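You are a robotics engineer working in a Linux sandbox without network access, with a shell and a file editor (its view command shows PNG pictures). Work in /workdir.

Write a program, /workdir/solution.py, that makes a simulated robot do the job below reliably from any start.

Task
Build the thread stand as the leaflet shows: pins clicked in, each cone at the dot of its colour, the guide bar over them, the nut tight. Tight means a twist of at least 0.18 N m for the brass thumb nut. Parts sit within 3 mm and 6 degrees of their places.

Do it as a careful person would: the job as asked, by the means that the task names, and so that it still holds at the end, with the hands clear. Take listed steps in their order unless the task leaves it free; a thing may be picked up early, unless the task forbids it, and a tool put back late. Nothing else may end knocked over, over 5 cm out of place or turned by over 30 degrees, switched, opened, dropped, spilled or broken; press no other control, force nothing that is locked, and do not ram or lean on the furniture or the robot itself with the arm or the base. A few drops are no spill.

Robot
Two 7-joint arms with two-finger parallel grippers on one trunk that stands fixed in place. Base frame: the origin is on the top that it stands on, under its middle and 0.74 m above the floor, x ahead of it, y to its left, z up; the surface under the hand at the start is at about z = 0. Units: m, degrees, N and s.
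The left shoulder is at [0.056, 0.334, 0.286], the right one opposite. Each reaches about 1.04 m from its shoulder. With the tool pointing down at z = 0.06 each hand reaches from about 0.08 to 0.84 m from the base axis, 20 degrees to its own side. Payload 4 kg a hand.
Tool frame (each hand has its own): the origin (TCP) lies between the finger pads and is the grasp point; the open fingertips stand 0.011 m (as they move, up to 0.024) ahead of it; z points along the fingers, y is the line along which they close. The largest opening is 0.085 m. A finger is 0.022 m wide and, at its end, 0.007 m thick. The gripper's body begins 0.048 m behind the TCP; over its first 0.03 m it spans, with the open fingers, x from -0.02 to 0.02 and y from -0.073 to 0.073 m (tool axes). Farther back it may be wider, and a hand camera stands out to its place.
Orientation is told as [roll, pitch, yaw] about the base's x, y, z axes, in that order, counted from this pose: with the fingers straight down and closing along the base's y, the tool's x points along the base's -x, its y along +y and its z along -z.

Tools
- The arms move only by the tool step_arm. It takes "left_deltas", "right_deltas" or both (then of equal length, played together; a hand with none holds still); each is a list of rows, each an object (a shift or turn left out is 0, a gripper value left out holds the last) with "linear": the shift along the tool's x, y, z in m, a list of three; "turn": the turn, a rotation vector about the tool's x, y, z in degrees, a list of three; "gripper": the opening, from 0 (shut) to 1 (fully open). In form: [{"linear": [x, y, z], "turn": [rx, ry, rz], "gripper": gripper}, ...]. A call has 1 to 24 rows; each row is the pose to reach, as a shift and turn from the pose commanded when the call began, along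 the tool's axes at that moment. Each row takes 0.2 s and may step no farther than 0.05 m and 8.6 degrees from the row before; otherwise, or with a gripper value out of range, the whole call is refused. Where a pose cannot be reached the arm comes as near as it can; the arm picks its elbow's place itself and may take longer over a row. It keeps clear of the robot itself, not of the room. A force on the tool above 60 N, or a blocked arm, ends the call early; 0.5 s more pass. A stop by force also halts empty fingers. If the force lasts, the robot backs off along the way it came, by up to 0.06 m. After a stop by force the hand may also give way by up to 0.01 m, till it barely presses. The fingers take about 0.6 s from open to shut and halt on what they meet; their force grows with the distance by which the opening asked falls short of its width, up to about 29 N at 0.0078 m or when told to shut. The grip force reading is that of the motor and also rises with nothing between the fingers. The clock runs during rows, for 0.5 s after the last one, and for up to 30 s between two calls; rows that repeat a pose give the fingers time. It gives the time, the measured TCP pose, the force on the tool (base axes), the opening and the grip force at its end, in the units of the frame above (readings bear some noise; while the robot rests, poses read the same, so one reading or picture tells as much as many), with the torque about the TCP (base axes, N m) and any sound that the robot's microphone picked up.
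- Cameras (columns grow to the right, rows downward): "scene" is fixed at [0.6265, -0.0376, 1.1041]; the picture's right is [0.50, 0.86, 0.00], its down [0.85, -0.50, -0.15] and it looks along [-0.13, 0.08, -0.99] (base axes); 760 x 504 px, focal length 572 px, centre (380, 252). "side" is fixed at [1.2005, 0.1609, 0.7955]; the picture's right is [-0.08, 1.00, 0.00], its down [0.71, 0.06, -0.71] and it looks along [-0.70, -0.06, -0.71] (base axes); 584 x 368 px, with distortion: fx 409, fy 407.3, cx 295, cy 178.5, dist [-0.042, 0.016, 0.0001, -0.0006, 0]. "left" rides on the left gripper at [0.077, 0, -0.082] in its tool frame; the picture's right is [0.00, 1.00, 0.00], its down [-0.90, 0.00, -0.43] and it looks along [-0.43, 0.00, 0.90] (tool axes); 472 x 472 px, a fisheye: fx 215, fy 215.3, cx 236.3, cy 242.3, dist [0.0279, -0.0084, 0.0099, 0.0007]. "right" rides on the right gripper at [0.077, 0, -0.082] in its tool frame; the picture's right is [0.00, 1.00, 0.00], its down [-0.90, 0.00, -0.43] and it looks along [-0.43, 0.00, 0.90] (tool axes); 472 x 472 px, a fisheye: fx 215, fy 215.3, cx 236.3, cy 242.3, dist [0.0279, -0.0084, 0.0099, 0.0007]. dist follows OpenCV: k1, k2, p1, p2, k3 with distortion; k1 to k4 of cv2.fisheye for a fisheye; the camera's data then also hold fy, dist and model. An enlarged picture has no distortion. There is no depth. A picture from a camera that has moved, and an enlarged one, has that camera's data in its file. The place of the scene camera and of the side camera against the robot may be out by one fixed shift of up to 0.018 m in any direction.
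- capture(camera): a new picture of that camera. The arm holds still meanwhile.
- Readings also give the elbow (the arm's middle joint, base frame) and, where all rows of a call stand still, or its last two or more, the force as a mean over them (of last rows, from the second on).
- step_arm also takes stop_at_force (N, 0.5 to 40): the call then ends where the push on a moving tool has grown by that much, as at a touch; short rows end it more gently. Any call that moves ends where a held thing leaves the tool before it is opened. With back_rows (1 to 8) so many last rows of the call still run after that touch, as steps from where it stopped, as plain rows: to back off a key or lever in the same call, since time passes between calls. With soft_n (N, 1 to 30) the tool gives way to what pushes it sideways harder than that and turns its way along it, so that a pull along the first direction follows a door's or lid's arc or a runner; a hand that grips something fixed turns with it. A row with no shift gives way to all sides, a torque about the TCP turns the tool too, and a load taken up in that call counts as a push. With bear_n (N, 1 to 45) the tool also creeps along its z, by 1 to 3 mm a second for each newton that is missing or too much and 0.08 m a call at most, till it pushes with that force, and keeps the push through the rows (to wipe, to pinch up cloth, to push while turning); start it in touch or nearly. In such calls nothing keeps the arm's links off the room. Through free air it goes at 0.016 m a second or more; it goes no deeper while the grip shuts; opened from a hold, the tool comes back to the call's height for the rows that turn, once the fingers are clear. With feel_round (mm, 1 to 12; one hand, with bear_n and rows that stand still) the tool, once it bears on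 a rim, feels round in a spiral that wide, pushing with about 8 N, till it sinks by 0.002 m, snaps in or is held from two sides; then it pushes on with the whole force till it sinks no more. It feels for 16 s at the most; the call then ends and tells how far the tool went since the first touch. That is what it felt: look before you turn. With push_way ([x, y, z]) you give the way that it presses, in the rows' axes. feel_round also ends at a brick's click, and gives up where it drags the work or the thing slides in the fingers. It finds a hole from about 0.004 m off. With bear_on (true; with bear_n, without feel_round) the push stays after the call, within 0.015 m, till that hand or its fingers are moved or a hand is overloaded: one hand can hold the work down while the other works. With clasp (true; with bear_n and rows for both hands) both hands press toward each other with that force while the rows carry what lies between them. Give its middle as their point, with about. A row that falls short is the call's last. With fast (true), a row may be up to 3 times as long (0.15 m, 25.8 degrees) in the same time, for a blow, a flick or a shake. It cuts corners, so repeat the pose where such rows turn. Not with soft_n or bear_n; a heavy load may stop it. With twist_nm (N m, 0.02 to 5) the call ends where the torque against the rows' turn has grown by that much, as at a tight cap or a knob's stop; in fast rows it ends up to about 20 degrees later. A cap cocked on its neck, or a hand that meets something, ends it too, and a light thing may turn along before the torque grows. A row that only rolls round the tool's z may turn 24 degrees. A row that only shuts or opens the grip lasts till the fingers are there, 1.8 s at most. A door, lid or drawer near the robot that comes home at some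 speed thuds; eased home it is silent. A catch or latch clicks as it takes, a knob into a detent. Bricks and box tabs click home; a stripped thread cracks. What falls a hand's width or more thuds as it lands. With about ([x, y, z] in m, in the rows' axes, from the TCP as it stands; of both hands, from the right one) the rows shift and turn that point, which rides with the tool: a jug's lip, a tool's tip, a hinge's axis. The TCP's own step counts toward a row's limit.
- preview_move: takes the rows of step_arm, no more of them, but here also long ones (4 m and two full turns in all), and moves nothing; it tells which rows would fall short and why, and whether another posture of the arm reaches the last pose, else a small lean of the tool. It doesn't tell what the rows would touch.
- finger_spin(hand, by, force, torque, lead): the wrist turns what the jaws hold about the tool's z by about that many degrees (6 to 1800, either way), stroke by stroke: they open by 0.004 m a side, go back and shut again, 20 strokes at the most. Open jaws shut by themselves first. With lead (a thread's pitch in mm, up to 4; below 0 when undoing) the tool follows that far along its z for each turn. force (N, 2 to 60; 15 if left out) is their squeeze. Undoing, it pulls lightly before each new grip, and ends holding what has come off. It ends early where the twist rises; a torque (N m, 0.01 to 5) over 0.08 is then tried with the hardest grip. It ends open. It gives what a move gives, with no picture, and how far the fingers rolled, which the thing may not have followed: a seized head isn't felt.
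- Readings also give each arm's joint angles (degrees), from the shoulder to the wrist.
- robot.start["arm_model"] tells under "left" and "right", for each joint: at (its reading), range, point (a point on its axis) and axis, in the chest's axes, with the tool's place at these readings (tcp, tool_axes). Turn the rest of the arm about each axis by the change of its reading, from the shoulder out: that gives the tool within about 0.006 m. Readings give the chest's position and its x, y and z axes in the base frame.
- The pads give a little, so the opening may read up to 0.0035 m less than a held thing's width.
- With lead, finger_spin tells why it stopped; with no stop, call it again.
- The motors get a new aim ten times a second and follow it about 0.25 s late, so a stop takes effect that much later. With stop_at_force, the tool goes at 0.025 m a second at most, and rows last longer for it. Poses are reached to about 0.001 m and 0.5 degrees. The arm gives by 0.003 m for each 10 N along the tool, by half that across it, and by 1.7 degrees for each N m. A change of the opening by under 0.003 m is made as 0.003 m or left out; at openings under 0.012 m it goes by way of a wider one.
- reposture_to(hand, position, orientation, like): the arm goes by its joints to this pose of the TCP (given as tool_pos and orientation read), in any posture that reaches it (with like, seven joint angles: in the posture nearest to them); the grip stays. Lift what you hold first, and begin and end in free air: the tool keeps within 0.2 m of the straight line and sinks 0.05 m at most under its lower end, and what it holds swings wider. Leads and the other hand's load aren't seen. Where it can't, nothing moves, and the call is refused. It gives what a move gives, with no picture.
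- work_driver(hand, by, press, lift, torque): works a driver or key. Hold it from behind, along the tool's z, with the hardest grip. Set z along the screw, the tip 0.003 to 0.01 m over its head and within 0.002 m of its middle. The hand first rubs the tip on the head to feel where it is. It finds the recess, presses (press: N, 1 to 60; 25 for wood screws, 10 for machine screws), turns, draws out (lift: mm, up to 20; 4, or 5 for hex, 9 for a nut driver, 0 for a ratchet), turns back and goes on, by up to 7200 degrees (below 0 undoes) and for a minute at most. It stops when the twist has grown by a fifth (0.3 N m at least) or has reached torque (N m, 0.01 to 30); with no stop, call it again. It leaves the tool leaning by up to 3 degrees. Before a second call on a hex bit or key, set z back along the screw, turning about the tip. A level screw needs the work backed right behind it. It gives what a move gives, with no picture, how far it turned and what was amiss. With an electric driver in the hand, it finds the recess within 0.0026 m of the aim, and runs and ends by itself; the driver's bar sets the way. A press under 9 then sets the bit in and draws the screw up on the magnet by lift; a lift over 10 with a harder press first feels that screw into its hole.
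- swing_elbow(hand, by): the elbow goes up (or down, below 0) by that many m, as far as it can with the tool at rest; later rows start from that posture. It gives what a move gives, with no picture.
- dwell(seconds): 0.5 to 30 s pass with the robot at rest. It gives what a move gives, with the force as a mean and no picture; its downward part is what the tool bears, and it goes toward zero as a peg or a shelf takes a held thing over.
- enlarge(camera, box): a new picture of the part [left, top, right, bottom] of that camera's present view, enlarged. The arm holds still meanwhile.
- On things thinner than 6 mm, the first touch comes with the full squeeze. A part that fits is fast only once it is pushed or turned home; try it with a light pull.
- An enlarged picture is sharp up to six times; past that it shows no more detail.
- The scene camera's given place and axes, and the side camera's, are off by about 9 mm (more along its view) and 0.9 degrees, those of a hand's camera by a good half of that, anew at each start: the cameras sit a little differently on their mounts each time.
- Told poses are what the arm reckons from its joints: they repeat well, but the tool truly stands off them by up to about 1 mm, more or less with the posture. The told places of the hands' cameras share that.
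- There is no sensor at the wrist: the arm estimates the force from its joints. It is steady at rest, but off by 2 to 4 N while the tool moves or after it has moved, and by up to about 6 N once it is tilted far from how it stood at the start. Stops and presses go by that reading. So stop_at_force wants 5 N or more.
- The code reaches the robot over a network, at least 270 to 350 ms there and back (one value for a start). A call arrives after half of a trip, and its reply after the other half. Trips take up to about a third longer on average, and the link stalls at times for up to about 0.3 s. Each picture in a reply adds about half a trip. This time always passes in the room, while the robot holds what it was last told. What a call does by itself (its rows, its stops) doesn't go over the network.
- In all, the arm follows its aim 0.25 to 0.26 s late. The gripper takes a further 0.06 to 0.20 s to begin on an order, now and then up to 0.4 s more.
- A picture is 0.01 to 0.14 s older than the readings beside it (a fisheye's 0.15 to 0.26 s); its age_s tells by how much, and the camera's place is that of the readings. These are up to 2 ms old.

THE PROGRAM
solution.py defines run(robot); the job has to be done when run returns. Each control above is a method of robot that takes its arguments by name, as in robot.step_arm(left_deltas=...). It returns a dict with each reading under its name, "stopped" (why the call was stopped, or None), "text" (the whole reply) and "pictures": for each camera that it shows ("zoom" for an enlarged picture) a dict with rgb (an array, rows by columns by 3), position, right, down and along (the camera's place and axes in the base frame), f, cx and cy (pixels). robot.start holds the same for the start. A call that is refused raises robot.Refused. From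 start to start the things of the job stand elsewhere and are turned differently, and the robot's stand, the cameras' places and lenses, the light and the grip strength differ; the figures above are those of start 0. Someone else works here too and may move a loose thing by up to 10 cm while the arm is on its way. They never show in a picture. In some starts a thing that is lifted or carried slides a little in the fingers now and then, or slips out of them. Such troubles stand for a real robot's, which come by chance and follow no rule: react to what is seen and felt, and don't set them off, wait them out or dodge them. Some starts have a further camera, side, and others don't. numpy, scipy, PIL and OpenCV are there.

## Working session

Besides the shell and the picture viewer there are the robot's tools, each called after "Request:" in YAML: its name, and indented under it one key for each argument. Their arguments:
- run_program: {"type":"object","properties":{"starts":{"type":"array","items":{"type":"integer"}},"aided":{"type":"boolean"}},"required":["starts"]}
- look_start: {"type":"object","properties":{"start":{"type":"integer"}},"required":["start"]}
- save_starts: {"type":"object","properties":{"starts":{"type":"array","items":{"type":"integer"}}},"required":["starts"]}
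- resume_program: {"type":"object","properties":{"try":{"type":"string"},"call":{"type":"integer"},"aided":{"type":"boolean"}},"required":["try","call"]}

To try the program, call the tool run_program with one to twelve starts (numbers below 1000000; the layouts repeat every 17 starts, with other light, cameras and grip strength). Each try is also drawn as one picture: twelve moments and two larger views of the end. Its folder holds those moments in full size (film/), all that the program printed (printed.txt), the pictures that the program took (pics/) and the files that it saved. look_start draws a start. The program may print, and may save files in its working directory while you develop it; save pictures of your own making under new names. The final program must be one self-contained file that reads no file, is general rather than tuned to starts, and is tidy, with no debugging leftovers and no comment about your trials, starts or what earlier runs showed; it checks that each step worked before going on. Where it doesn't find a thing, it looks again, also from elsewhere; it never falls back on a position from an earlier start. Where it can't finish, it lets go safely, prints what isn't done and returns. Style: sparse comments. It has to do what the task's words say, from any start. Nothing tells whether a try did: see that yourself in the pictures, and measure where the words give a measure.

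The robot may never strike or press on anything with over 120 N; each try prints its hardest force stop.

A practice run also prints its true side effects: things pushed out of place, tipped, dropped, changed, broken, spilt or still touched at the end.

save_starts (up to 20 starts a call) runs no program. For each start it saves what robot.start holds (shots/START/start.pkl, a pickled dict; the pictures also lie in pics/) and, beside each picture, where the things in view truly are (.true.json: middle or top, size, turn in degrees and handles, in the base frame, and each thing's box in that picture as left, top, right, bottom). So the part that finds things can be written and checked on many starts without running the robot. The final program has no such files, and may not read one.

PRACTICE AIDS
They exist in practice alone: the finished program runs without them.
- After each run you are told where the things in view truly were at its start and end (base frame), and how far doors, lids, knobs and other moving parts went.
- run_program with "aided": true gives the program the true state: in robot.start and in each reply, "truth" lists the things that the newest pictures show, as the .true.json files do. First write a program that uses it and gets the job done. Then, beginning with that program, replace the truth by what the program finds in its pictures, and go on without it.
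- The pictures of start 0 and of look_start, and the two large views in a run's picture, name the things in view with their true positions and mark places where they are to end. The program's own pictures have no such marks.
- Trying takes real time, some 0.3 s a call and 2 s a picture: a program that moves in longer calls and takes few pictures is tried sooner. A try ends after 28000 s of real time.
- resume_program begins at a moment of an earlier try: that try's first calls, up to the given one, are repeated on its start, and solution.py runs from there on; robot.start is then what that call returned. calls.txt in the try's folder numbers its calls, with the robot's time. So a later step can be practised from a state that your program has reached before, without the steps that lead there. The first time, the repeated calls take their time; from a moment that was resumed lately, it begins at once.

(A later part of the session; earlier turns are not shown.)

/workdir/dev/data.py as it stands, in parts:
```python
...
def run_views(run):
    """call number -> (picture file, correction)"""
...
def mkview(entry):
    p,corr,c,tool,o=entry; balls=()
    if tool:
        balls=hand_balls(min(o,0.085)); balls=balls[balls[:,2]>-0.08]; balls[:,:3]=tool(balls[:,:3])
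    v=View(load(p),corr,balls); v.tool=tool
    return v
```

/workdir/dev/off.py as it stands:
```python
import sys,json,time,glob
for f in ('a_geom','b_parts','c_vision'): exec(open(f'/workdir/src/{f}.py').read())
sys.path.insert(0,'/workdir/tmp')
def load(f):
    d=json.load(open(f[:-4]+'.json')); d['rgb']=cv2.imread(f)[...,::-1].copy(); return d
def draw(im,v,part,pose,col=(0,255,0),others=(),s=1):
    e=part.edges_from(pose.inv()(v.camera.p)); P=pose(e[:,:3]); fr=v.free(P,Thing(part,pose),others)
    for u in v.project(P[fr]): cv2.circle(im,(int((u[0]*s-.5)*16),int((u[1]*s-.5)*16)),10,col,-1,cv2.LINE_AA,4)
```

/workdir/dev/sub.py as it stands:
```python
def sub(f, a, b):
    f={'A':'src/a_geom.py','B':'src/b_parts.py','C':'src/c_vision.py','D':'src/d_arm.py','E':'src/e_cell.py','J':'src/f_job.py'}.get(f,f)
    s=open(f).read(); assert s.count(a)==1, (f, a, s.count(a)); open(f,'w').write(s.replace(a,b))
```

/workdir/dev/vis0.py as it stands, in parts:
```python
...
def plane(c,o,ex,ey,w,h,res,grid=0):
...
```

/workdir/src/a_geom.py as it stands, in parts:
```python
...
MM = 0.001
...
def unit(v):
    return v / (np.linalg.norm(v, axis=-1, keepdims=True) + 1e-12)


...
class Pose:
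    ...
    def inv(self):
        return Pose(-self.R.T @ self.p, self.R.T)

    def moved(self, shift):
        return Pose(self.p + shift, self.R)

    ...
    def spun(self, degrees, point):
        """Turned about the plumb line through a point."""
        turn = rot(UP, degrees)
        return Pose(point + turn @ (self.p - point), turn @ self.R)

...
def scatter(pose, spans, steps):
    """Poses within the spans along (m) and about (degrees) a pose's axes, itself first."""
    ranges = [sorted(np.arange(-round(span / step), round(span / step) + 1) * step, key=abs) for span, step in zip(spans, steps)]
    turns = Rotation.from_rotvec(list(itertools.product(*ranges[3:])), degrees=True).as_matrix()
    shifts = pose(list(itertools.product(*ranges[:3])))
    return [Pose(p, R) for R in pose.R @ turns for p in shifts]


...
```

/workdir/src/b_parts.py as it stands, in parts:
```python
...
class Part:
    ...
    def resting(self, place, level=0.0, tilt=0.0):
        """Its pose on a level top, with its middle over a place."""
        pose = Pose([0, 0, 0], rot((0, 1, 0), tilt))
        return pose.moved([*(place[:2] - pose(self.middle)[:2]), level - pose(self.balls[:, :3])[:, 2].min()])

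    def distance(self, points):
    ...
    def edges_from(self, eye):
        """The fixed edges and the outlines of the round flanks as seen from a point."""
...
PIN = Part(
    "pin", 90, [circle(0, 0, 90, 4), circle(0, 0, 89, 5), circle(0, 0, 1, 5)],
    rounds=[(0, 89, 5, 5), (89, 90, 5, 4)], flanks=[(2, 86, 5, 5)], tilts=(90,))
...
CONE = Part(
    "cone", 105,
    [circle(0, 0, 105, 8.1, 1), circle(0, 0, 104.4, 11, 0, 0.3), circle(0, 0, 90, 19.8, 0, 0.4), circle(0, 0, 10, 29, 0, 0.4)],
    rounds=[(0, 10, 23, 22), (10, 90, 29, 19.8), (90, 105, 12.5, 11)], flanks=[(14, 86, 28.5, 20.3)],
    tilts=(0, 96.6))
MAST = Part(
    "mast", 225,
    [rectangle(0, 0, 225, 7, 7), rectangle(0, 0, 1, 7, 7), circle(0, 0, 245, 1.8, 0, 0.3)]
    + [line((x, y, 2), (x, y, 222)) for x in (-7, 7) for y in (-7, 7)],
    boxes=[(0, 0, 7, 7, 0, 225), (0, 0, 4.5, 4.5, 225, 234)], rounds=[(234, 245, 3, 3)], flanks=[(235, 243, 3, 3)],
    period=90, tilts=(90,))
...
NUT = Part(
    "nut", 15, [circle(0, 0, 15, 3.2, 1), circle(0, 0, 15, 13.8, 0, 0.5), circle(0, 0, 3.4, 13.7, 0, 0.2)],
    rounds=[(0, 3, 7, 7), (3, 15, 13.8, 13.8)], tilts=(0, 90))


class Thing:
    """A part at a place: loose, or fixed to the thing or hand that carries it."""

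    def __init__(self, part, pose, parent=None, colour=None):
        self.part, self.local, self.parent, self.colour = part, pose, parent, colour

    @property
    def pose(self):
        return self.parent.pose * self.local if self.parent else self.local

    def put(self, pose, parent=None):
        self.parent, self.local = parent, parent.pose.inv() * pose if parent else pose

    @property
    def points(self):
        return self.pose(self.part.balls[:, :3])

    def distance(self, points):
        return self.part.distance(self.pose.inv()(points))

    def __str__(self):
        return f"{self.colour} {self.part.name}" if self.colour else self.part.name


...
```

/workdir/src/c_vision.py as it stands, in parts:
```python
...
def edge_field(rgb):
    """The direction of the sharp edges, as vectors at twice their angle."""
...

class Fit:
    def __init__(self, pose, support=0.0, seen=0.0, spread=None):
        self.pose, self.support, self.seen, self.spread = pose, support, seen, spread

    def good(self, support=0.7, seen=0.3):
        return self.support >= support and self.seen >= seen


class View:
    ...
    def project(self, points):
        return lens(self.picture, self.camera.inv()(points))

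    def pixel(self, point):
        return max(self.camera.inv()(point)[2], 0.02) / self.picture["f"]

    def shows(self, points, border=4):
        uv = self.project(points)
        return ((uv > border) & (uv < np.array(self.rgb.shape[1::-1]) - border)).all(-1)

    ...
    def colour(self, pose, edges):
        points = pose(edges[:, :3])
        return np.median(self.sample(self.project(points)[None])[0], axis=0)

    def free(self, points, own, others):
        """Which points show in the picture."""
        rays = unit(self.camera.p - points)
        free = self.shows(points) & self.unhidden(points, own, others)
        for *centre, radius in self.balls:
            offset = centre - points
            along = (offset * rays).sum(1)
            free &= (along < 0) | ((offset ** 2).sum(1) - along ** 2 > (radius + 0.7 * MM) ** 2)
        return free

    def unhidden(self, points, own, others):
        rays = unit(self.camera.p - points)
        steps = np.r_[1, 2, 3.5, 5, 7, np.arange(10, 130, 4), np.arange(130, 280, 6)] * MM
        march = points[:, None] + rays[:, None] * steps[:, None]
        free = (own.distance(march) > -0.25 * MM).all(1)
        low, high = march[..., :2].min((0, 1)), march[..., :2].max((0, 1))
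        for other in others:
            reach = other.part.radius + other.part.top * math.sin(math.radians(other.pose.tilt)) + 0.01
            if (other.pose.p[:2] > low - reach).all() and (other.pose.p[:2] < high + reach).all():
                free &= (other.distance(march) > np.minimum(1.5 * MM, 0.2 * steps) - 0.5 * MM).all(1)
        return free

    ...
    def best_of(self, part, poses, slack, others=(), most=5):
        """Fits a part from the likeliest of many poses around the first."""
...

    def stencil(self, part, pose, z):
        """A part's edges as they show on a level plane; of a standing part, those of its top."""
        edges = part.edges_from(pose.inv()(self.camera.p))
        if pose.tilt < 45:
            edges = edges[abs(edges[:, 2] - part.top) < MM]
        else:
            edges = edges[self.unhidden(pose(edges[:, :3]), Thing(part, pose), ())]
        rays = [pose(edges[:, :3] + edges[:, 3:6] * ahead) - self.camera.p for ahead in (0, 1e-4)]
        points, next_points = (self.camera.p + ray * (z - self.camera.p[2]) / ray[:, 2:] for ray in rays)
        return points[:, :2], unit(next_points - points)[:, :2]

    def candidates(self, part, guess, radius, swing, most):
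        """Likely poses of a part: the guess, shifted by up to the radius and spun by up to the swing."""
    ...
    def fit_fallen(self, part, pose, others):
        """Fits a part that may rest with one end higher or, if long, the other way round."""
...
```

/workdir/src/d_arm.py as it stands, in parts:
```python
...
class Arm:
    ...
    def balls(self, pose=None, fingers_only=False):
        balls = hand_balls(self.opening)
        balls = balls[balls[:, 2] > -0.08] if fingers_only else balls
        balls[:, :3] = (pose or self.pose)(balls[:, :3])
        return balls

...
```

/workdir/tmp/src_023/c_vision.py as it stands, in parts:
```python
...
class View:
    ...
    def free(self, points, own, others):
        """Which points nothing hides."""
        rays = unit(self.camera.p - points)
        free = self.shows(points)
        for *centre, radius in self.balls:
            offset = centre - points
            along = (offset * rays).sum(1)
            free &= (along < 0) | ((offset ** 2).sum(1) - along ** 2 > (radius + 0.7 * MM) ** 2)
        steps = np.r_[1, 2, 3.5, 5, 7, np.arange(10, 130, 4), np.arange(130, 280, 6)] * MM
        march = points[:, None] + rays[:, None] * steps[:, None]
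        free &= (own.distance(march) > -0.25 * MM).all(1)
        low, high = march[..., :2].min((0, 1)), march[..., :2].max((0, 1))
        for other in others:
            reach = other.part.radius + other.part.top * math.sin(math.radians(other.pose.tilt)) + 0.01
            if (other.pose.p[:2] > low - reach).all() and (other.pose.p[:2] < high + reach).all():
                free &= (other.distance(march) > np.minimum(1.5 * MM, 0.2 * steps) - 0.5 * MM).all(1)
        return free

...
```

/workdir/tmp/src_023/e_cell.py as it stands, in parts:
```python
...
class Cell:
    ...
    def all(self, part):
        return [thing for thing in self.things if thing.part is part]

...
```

```bash
cd /workdir && python3 - <<'E'
exec(open('/workdir/dev/data.py').read())
ims=[]
for run,c,part,xyz,yaws in (('024_start1',131,PIN,(.511,.111,0),None),('024_start1',131,PIN,(.372,.187,.02),None),('024_start1',135,MAST,(.555,.297,0),None),('024_start6',140,CONE,(.434,.29,0),None),('024_start6',146,PIN,(.712,.325,0),None),('024_start6',146,MAST,(.663,.4,0),None)):
    log,V=run_views(run); v=mkview(V[c])
    g=part.resting(np.array(xyz),xyz[2],part.tilts[-1])
    cs=v.candidates(part,g,0.02,180,4)
    fs=[v.fit_fallen(part,p,[]) for p in cs]
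    print(run,c,part.name,[(round(f.support,2),((f.pose(part.middle)-g(part.middle))/MM).round(),round(f.pose.tilt)) for f in fs])
    f=max(fs,key=lambda f:f.support)
    im=cv2.resize(v.picture['rgb'][...,::-1].copy(),None,fx=3,fy=3,interpolation=cv2.INTER_CUBIC); draw(im,v,part,f.pose,s=3)
    u=(v.project(g(part.middle))*3).astype(int); r=400 if part is MAST else 220
    im=cv2.copyMakeBorder(im,r,r,r,r,0)[u[1]:u[1]+2*r,u[0]:u[0]+2*r]; ims.append(cv2.resize(im,(440,440)))
cv2.imwrite('/workdir/tmp/m.png',np.vstack([np.hstack(ims[:3]),np.hstack(ims[3:])]))
E
```

```text
024_start1 131 pin [(np.float64(0.67), array([-3.,  2.,  4.]), 89), (np.float64(0.53), array([-12.,   6.,   2.]), 90), (np.float64(0.6), array([-13.,  -2.,   3.]), 90), (np.float64(0.54), array([-14.,  -9.,  -1.]), 90)]
024_start1 131 pin [(np.float64(0.75), array([-3.,  2.,  0.]), 88), (np.float64(0.61), array([-1.,  0.,  2.]), 90), (np.float64(0.44), array([-17.,   9.,  -1.]), 90), (np.float64(0.42), array([11., -2.,  0.]), 90)]
024_start1 135 mast [(np.float64(0.6), array([1., 0., 1.]), 90), (np.float64(0.6), array([1., 0., 1.]), 90), (np.float64(0.58), array([ 7., 15., 13.]), 80), (np.float64(0.44), array([-12., -20.,  -2.]), 72)]
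024_start6 140 cone [(np.float64(0.82), array([-2.,  1.,  8.]), 80), (np.float64(0.35), array([20.,  2.,  0.]), 91), (np.float64(0.79), array([-2.,  0.,  7.]), 78), (np.float64(0.42), array([-5., 11.,  0.]), 109)]
024_start6 146 pin [(np.float64(0.54), array([-15.,  12.,   1.]), 90), (np.float64(0.58), array([-20.,  -3.,   1.]), 90), (np.float64(0.65), array([-3.,  0., -2.]), 110), (np.float64(0.6), array([-5., -4., -0.]), 108)]
024_start6 146 mast [(np.float64(0.81), array([-2., -6.,  1.]), 95), (np.float64(0.74), array([ 5., 18.,  3.]), 90), (np.float64(0.74), array([ 5., 18.,  3.]), 90), (np.float64(0.82), array([-3., -8.,  4.]), 99)]
```

View /workdir/tmp/m.png

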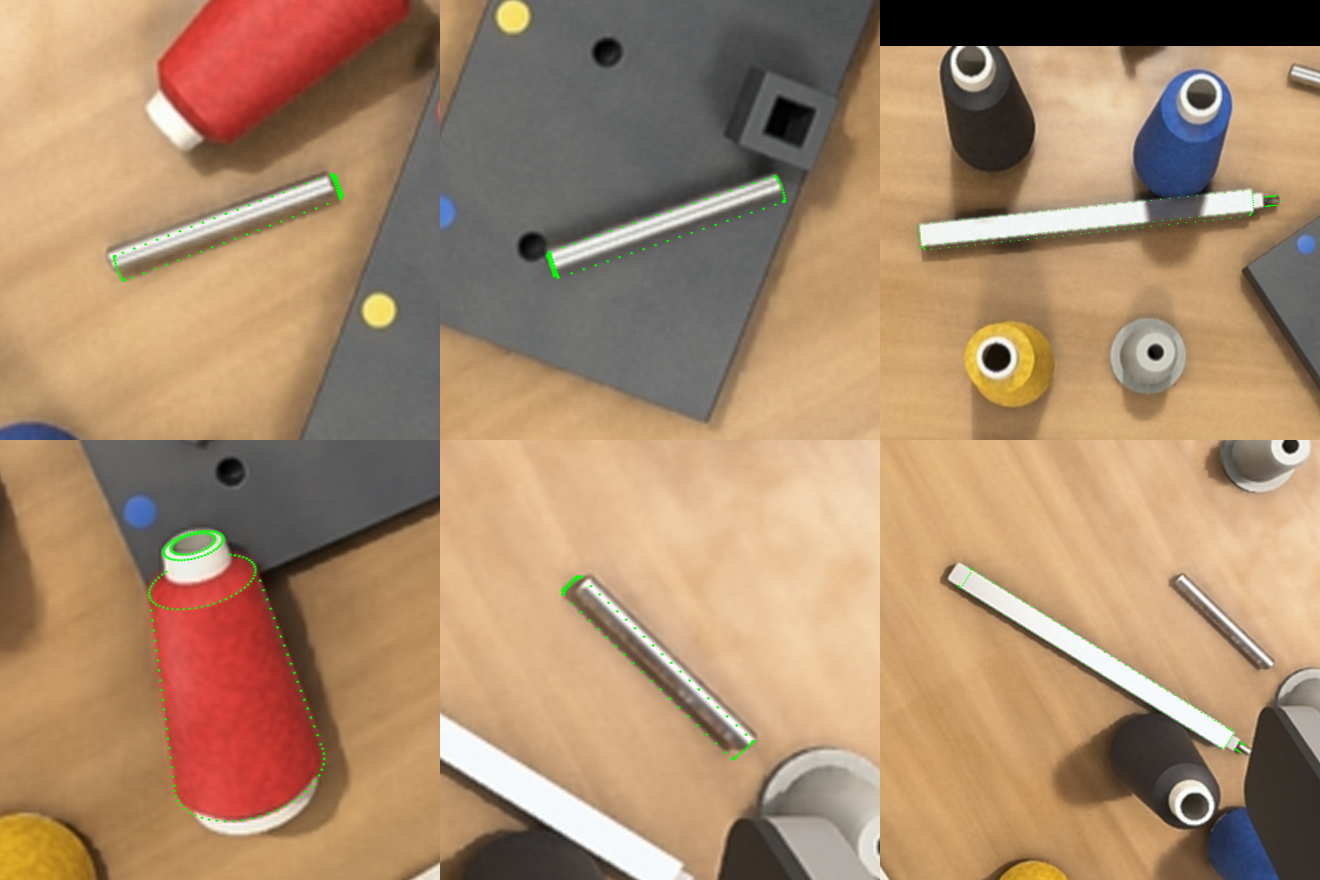

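```bash
cd /workdir && python3 - <<'E'
exec(open('dev/sub.py').read())
s=open('src/c_vision.py').read()
a=s.index('    def stencil('); b=s.index('HUES = ')
s=s[:a]+'''    def flattened(self, points, z):
        """Where points show on a level plane."""
        rays = points - self.camera.p
        return (self.camera.p + rays * (z - self.camera.p[2]) / rays[:, 2:])[:, :2]

    def edge_stencil(self, part, pose, z):
        """A part's edges on a level plane; of a standing part, those of its top."""
        edges = part.edges_from(pose.inv()(self.camera.p))
        if pose.tilt < 45:
            edges = edges[abs(edges[:, 2] - part.top) < MM]
        else:
            edges = edges[self.unhidden(pose(edges[:, :3]), Thing(part, pose), ())]
        points, ahead = (self.flattened(pose(edges[:, :3] + edges[:, 3:6] * step), z) for step in (0, 1e-4))
        tx, ty = unit(ahead - points).T
        return points, np.c_[ty * ty - tx * tx, -2 * tx * ty] / len(points)

    def candidates(self, part, guess, radius, swing, most):
        """Likely poses of a part: the guess, shifted by up to the radius and spun by up to the swing."""
        lying, centre = guess.tilt > 45, guess(part.middle)
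        z = centre[2] if lying else guess.p[2] + part.top
        extent = np.linalg.norm((guess(part.balls[:, :3]) - centre)[:, :2], axis=1).max()
        step, swing = min(6, 0.16 / extent), min(swing, 180 if lying else part.period / 2)
        fine = max(0.8 * self.pixel([*centre[:2], z]), 0.4 * MM)
        shrink = max(1, round(min(extent / 40, 1.8 * MM) / fine))
        cell = fine * shrink
        size = cv2.getOptimalDFTSize(int(2 * (radius + extent) / cell) + 24)
        axis = (np.arange(size * shrink) - (size // 2 + 0.5) * shrink + 0.5) * fine
        grid = np.stack(np.broadcast_arrays(centre[0] + axis[None], centre[1] + axis[:, None], z), -1)
        uv = (self.project(grid) - 0.5).astype(np.float32)
        flat = cv2.remap(self.rgb, uv[..., 0], uv[..., 1], cv2.INTER_LINEAR, borderMode=cv2.BORDER_REPLICATE)
        streak = streak_stencil(part) if lying and part in RODS else None
        if streak:
            field = streak_field(cv2.resize(flat, (size, size), interpolation=cv2.INTER_AREA), 0.026 / cell)
            field *= self.unblocked(grid[::shrink, ::shrink])[..., None]
        else:
            field = cv2.resize(edge_field(flat) * self.shows(grid, 1)[..., None], (size, size), interpolation=cv2.INTER_AREA)
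            field = cv2.GaussianBlur(field, (0, 0), 1.1) - cv2.GaussianBlur(field, (0, 0), 6)
        spectrum = cv2.dft(field, flags=cv2.DFT_COMPLEX_OUTPUT)
        best, best_spin = np.zeros((size, size), np.float32), np.zeros((size, size))
        for spin in np.linspace(-swing, swing, 1 + math.ceil(2 * swing / step)):
            pose = guess.spun(spin, centre)
            points, values = (pose(streak[0])[:, :2], streak[1]) if streak else self.edge_stencil(part, pose, z)
            x, y = np.round((points - centre[:2]) / cell).astype(int).T
            stencil = np.zeros((size, size, 2), np.float32)
            np.add.at(stencil, (y % size, x % size), values)
            product = cv2.mulSpectrums(spectrum, cv2.dft(stencil, flags=cv2.DFT_COMPLEX_OUTPUT), 0, conjB=True)
            score = cv2.idft(product, flags=cv2.DFT_SCALE)[..., 0]
            best_spin[score > best] = spin
            best = np.maximum(best, score)
        axis = (np.arange(size) - size // 2) * cell
        best *= np.hypot(axis[None], axis[:, None]) <= radius
        peaks = (best == ndimage.maximum_filter(best, int(6 * MM / cell) | 1)) & (best > max(0.025, 0.45 * best.max()))
        ranked = sorted(zip(*np.nonzero(peaks)), key=lambda ij: -best[ij])[:most]
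        return [Fit(guess.spun(best_spin[i, j], centre).moved([axis[j], axis[i], 0]), best[i, j], 1.0) for i, j in ranked]

    def fit_fallen(self, part, pose, others):
        """Fits a part that may rest with one side higher."""
        middle = pose * Pose(part.middle)
        if pose.tilt < 45:
            poses = scatter(middle, [3 * MM, 3 * MM, 0, 16, 16, 3], [1.5 * MM] * 3 + [4, 4, 1.5])
            slack = [3 * MM, 3 * MM, 8 * MM, 4, 4, 2]
        else:
            poses = scatter(middle, [0, 2 * MM, 8 * MM, 4, 12, 0], [MM, MM, 2 * MM, 2, 4, 1])
            slack = [8 * MM, 3 * MM, 4 * MM, 3, 5, 0]
        return self.best_of(part, [p * Pose(-part.middle) for p in poses], slack, others, 2)

    def find(self, part, guess, radius, swing=180, others=(), depth=MM, most=6, fallen=False):
        """All parts of a kind that rest about as guessed, the best first."""
        found = self.candidates(part, guess, radius, swing, most)
        if guess.tilt > 45 and part in RODS:
            return found
        slack = [5 * MM, 5 * MM, depth, 0, 0, 3 if part.period else 0]
        reach = (4 if part.radius > 0.05 else 1.5) * MM
        fits = [self.fit_fallen(part, fit.pose, others) if fallen else self.fit(part, fit.pose, slack, reach, others)
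                for fit in found]
        return sorted((fit for fit in fits if fit.seen > 0.25), key=lambda fit: -fit.support)


'''+s[b:]
open('src/c_vision.py','w').write(s)
sub('C','''        """Which points show in the picture."""
        rays = unit(self.camera.p - points)
        free = self.shows(points) & self.unhidden(points, own, others)
        for *centre, radius in self.balls:
            offset = centre - points
            along = (offset * rays).sum(1)
            free &= (along < 0) | ((offset ** 2).sum(1) - along ** 2 > (radius + 0.7 * MM) ** 2)
        return free
''','''        return self.unblocked(points) & self.unhidden(points, own, others)

    def unblocked(self, points):
        """Which points lie in the picture and not behind the fingers."""
        rays = points - self.camera.p
        free, lengths, rays = self.shows(points), np.linalg.norm(rays, axis=-1), unit(rays)
        for *centre, radius in self.balls:
            offset = centre - self.camera.p
            along = rays @ offset
            free &= (along > lengths) | (offset @ offset - along ** 2 > (radius + 0.7 * MM) ** 2)
        return free
''')
sub('C','''    def unhidden(self, points, own, others):
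''','''    def unhidden(self, points, own, others):
        """Which points no thing hides."""
''')
sub('C','''class Fit:''','''def streak_field(rgb, width):
    """Where the picture shows streaks of bare metal, narrower than so many pixels."""
    disc = cv2.getStructuringElement(cv2.MORPH_ELLIPSE, (int(width) | 1,) * 2)
    pale = np.tanh(cv2.morphologyEx(rgb[..., 2] - 0.5 * rgb[..., 0], cv2.MORPH_TOPHAT, disc) / 20)
    return np.dstack([pale, 0 * pale])


def streak_stencil(part):
    """Points in and around a rod, weighted for and against, the ends most."""
    points = np.array(list(itertools.product([0], np.arange(-16, 17) * MM, np.arange(-0.01, 0.26, MM))))
    gap = part.distance(points)
    weight = np.where(abs(points[:, 2] - part.middle[2]) > part.middle[2] - 0.025, 3, 1)
    inside, around = weight * (gap < -MM), weight * (gap > 1.5 * MM) * (gap < 7 * MM)
    values = inside / inside.sum() - around / around.sum()
    return points[values != 0], np.c_[values, 0 * values][values != 0]


class Fit:''')
sub('B','''class Thing:''','''RODS = (PIN, MAST)


class Thing:''')
sub('B','''tilts=(0, 90))


RODS''','''tilts=(0, 90))
RODS''')
sub('B','tilts=(0, 96.6))','tilts=(0, 96.6, 82))')
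E
sed -i 's/part.tilts\[-1\]/[t for t in part.tilts if t][int(sys.argv[3]) if len(sys.argv)>3 else 0]/' tmp/lie.py
rm -f tmp/l_*; timeout 560 python3 tmp/lie.py PIN,MAST '[0,2,4,5,7,8,9,10]'; python3 tmp/lie.py CONE '[0,5,7,9]' 1
```

```text
1 124 s pin 2 *0.85/1.00(z5,t90) *0.78/1.00(z5,t90) 0.59/1.00 0.59/1.00 0.59/1.00 3s
1 124 s mast 1 0.52/1.00 0.52/1.00 *0.51/1.00 *0.51/1.00 0.44/1.00 2s
1 126 s pin 0 0.57/1.00 0.57/1.00 0.48/1.00 0.46/1.00 0.46/1.00 2s
1 126 s mast 1 *0.86/1.00(z7,t90) *0.79/1.00(z7,t90) *0.72/1.00 *0.64/1.00 *0.62/1.00 2s
1 128 s pin 2 *0.84/1.00(z5,t90) *0.66/1.00(z5,t90) 0.55/1.00 0.50/1.00 0.49/1.00 2s
1 128 s mast 0 0.61/1.00 0.61/1.00 0.58/1.00 0.48/1.00 0.33/1.00 2s
1 131 l pin 2 *0.83/1.00(z5,t90) *0.76/1.00(z5,t90) 0.63/1.00 0.60/1.00 0.58/1.00 1s
1 131 l mast 1 0.53/1.00 *0.53/1.00(z7,t90) *0.52/1.00 0.45/1.00 0.44/1.00 1s
1 135 l pin 2 *0.78/1.00(z5,t90) 0.65/1.00 0.65/1.00 0.63/1.00 0.59/1.00 1s
1 135 l mast 1 *0.78/1.00(z7,t90) *0.78/1.00(z7,t90) *0.74/1.00 0.61/1.00 0.59/1.00 1s
1 137 l pin 0 0.59/1.00 0.59/1.00 0.58/1.00 0.56/1.00 0.54/1.00 1s
1 137 l mast 1 *0.74/1.00(z7,t90) *0.69/1.00(z7,t90) 0.61/1.00 0.56/1.00 0.54/1.00 1s
1 139 l pin 1 *0.71/1.00(z5,t90) *0.70/1.00(z5,t90) 0.53/1.00 0.51/1.00 0.49/1.00 1s
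1 139 l mast 1 *0.73/1.00(z7,t90) *0.67/1.00(z7,t90) 0.58/1.00 0.57/1.00 0.57/1.00 1s
1 141 l pin 2 *0.86/1.00(z5,t90) 0.49/1.00 0.48/1.00 0.48/1.00 0.46/1.00 1s
1 141 l mast 0 0.38/1.00 0.36/1.00 0.35/1.00 0.35/1.00 0.31/1.00 1s
6 134 s pin 1 *0.67/1.00(z5,t90) *0.64/1.00(z5,t90) *0.58/1.00 0.57/1.00 0.50/1.00 2s
6 134 s mast 0 0.57/1.00 0.54/1.00 0.46/1.00 0.46/1.00 0.45/1.00 1s
6 136 s pin 1 0.58/1.00 0.55/1.00 0.51/1.00 0.47/1.00 *0.46/1.00 1s
6 136 s mast 1 0.60/1.00 0.52/1.00 0.50/1.00 0.49/1.00 0.49/1.00 1s
6 138 s pin 1 *0.67/1.00(z5,t90) *0.66/1.00(z5,t90) 0.47/1.00 0.46/1.00 0.42/1.00 2s
6 138 s mast 0 0.39/1.00 0.37/1.00 0.33/1.00 0.33/1.00 0.30/1.00 2s
6 140 l pin 1 *0.72/1.00(z5,t90) 0.64/1.00 0.57/1.00 0.56/1.00 0.54/1.00 1s
6 140 l mast 0 0.61/1.00 0.56/1.00 0.56/1.00 0.55/1.00 0.52/1.00 1s
6 144 l pin 1 *0.73/1.00(z5,t90) 0.69/1.00 0.64/1.00 0.60/1.00 0.60/1.00 1s
6 144 l mast 1 *0.72/1.00(z7,t90) *0.72/1.00(z7,t90) *0.67/1.00 0.66/1.00 0.65/1.00 1s
6 146 l pin 1 *0.75/1.00(z5,t90) 0.57/1.00 0.57/1.00 0.55/1.00 0.52/1.00 1s
6 146 l mast 1 *0.85/1.00(z7,t90) *0.84/1.00(z7,t90) *0.80/1.00 *0.80/1.00 0.76/1.00 1s
6 148 l pin 2 *0.85/1.00(z5,t90) 0.59/1.00 0.57/1.00 0.49/1.00 0.47/1.00 1s
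6 148 l mast 1 *0.84/1.00(z7,t90) *0.84/1.00(z7,t90) *0.81/1.00 *0.80/1.00 0.80/1.00 1s
6 150 l pin 1 0.68/1.00 *0.53/1.00(z5,t90) 0.49/1.00 0.47/1.00 0.46/1.00 1s
6 150 l mast 0 0.43/1.00 0.35/1.00 0.34/1.00 0.33/1.00 0.28/1.00 1s
1 124 s cone 1 *0.57/0.84(z33,t96) 0.51/0.78 0.47/0.84 0.45/0.71 0.33/0.76 2s
1 131 l cone 1 0.61/0.37 0.51/0.84 0.49/0.80 0.45/0.41 0.40/0.58 1s
1 135 l cone 0 0.55/0.68 0.55/0.75 0.38/0.83 0.33/0.84 0.32/0.53 1s
1 139 l cone 0 0.52/0.81 0.40/0.76 0.38/0.84 0.38/0.53 0.37/0.53 1s
6 134 s cone 1 0.46/0.84 *0.45/0.53(z33,t94) 0.45/0.66 *0.43/0.53 0.34/0.62 1s
6 140 l cone 1 0.51/0.71 0.48/0.72 0.44/0.70 0.37/0.83 0.32/0.60 1s
6 144 l cone 1 *0.71/0.53(z34,t92) 0.60/0.58 0.51/0.74 0.49/0.68 0.47/0.73 1s
6 148 l cone 1 0.40/0.83 0.40/0.84 0.30/0.75 0.28/0.50 0.27/0.75 1s
```

```bash
cd /workdir && python3 - <<'E'
exec(open('dev/sub.py').read())
s=open('src/c_vision.py').read()
a=s.index('    def flattened('); b=s.index('    def fit_fallen(')
s=s[:a]+'''    def candidates(self, part, guess, radius, swing, most):
        """Likely poses: the guess, shifted by up to the radius and spun by up to the swing.
        A standing part is matched by the edges of its top, a lying one by its patch of colour."""
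        lying, centre = guess.tilt > 45, guess(part.middle)
        z = centre[2] if lying else guess.p[2] + part.top
        extent = np.linalg.norm((guess(part.balls[:, :3]) - centre)[:, :2], axis=1).max()
        step, swing = min(6, 0.16 / extent), min(swing, 180 if lying else part.period / 2)
        fine = max(0.8 * self.pixel([*centre[:2], z]), 0.4 * MM)
        shrink = max(1, round(min(extent / 40, 1.8 * MM) / fine))
        cell = fine * shrink
        size = cv2.getOptimalDFTSize(int(2 * (radius + extent) / cell) + 24)
        axis = (np.arange(size * shrink) - (size // 2 + 0.5) * shrink + 0.5) * fine
        grid = np.stack(np.broadcast_arrays(centre[0] + axis[None], centre[1] + axis[:, None], z), -1)
        uv = (self.project(grid) - 0.5).astype(np.float32)
        flat = cv2.remap(self.rgb, uv[..., 0], uv[..., 1], cv2.INTER_LINEAR, borderMode=cv2.BORDER_REPLICATE)
        if lying:
            field = patch_field(part, cv2.resize(flat, (size, size), interpolation=cv2.INTER_AREA), cell)
            field *= self.unblocked(grid[::shrink, ::shrink])[..., None]
            points, values = patch_stencil(part)
        else:
            field = cv2.resize(edge_field(flat) * self.shows(grid, 1)[..., None], (size, size), interpolation=cv2.INTER_AREA)
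            field = cv2.GaussianBlur(field, (0, 0), 1.1) - cv2.GaussianBlur(field, (0, 0), 6)
            edges = part.edges[abs(part.edges[:, 2] - part.top) < MM]
            points = edges[:, :3]
        spectrum = cv2.dft(field, flags=cv2.DFT_COMPLEX_OUTPUT)
        best, best_spin = np.zeros((size, size), np.float32), np.zeros((size, size))
        for spin in np.linspace(-swing, swing, 1 + math.ceil(2 * swing / step)):
            pose = guess.spun(spin, centre)
            if not lying:
                tx, ty, _ = pose.R @ edges[:, 3:6].T
                values = np.c_[ty * ty - tx * tx, -2 * tx * ty] / len(edges)
            x, y, _ = np.round((pose(points) - centre) / cell).astype(int).T
            stencil = np.zeros((size, size, 2), np.float32)
            np.add.at(stencil, (y % size, x % size), values)
            product = cv2.mulSpectrums(spectrum, cv2.dft(stencil, flags=cv2.DFT_COMPLEX_OUTPUT), 0, conjB=True)
            score = cv2.idft(product, flags=cv2.DFT_SCALE)[..., 0]
            best_spin[score > best] = spin
            best = np.maximum(best, score)
        axis = (np.arange(size) - size // 2) * cell
        best *= np.hypot(axis[None], axis[:, None]) <= radius
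        peaks = best == ndimage.maximum_filter(best, int((40 if lying else 6) * MM / cell) | 1)
        ranked = sorted(zip(*np.nonzero(peaks & (best > max(0.025, 0.45 * best.max())))), key=lambda ij: -best[ij])
        return [Fit(guess.spun(best_spin[i, j], centre).moved([axis[j], axis[i], 0]), best[i, j], 1.0) for i, j in ranked[:most]]

'''+s[b:]
a=s.index('def streak_field('); b=s.index('class Fit:')
s=s[:a]+'''def patch_field(part, rgb, cell):
    """Where the picture shows thread or brass, or else grey patches no wider than the part."""
    r, g, b = np.moveaxis(rgb, -1, 0)
    if part in (CONE, NUT):
        patch = np.clip((np.hypot(2 * r - g - b, math.sqrt(3) * (g - b)) / (r + g + b + 1) - 0.45) / 0.15, 0, 1)
    else:
        disc = cv2.getStructuringElement(cv2.MORPH_ELLIPSE, (int((2 * part.radius + 0.01) / cell) | 1,) * 2)
        patch = np.tanh(cv2.morphologyEx(b - r / 2, cv2.MORPH_TOPHAT, disc) / 20)
    return np.dstack([patch, 0 * patch]).astype(np.float32)


def patch_stencil(part):
    """Points in and around a lying part, weighted for and against, the ends most."""
    points = np.array(list(itertools.product([0], np.arange(-40, 41) * MM, np.arange(-10, 260) * MM)))
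    gap = part.distance(points)
    weight = np.where(abs(points[:, 2] - part.middle[2]) > part.middle[2] - 0.025, 3, 1)
    inside, around = weight * (gap < -MM), weight * (gap > 1.5 * MM) * (gap < 7 * MM)
    values = inside / inside.sum() - around / around.sum()
    return points[values != 0], np.c_[values, 0 * values][values != 0]


'''+s[b:]
open('src/c_vision.py','w').write(s)
sub('C','''        return self.unblocked(points) & self.unhidden(points, own, others)

    def unblocked(self, points):
        """Which points lie in the picture and not behind the fingers."""
        rays = points - self.camera.p
        free, lengths, rays = self.shows(points), np.linalg.norm(rays, axis=-1), unit(rays)
        for *centre, radius in self.balls:
            offset = centre - self.camera.p
            along = rays @ offset
            free &= (along > lengths) | (offset @ offset - along ** 2 > (radius + 0.7 * MM) ** 2)
        return free

    def unhidden(self, points, own, others):
        """Which points no thing hides."""
''','''        """Which points nothing hides."""
''')
sub('C','''    def free(self, points, own, others):''','''    def unblocked(self, points):
        """Which points lie in the picture and not behind the fingers."""
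        rays = points - self.camera.p
        free, lengths, rays = self.shows(points), np.linalg.norm(rays, axis=-1), unit(rays)
        for *centre, radius in self.balls:
            offset = centre - self.camera.p
            along = rays @ offset
            free &= (along > lengths) | (offset @ offset - along ** 2 > (radius + 0.7 * MM) ** 2)
        return free

    def free(self, points, own, others):''')
sub('C','''        free = (own.distance(march) > -0.25 * MM).all(1)''','''        free = self.unblocked(points) & (own.distance(march) > -0.25 * MM).all(1)''')
sub('C','[0, 2 * MM, 8 * MM, 4, 12, 0], [MM, MM, 2 * MM, 2, 4, 1])','[0, 3 * MM, 8 * MM, 9, 20, 0], [MM, 1.5 * MM, 2 * MM, 3, 5, 1])')
sub('B','tilts=(0, 96.6, 82))','tilts=(0, 96.6))')
E
rm -f tmp/l_*; timeout 560 python3 tmp/lie.py HOLDER,CONE '[0,2,4,5,7,9,10]' | grep -v ' 0 0\.[0-6]'
```

```text
1 124 s cone h 1 *0.98/0.55(z23,t106) 0.48/0.54 0.34/0.55 0.32/0.74 0.31/0.74 2s
1 124 s cone 1 *0.69/0.87(z22,t103) 1s
1 126 s cone h 1 *0.97/0.55(z22,t106) 0.38/0.55 0.35/0.67 0.34/0.89 0.31/0.87 2s
1 128 s cone 1 *0.68/0.87(z22,t103) 1s
1 131 l cone h 1 *0.93/0.63(z22,t106) 0.53/0.55 0.42/0.55 0.39/0.55 0.37/0.64 2s
1 131 l cone 1 *0.70/0.53(z21,t112) 0.25/0.85 1s
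1 139 l cone h 1 *0.99/0.54(z23,t106) 0.56/0.45 0.54/0.63 0.43/0.64 0.42/0.72 2s
1 139 l cone 0 0.79/0.29 0.21/0.82 1s
1 141 l cone h 1 *0.70/0.64(z25,t120) 0.45/0.55 0.43/0.34 0.40/0.79 0.31/0.54 2s
1 141 l cone 1 *0.80/0.53(z23,t104) 1s
6 134 s cone h 1 *1.00/0.55(z23,t105) 0.56/0.67 0.54/0.36 0.46/0.68 0.36/0.90 3s
6 134 s cone 1 *0.72/0.90(z26,t76) 0.31/0.63 1s
6 138 s cone h 1 *1.00/0.55(z23,t105) 0.58/0.39 0.53/0.33 0.52/0.53 0.39/0.79 2s
6 140 l cone h 1 *0.97/0.55(z20,t106) 0.57/0.53 0.45/0.55 0.45/0.55 0.40/0.54 2s
6 140 l cone 1 *0.81/0.90(z31,t78) 0.24/0.90 1s
6 144 l cone 1 *0.74/0.53(z25,t95) 1s
6 148 l cone 1 0.48/0.77 0.33/0.52 0.23/0.67 0.22/0.84 1s
6 150 l cone h 1 *0.96/0.64(z15,t105) 0.52/0.54 0.38/0.31 0.26/0.51 0.25/0.55 2s
```

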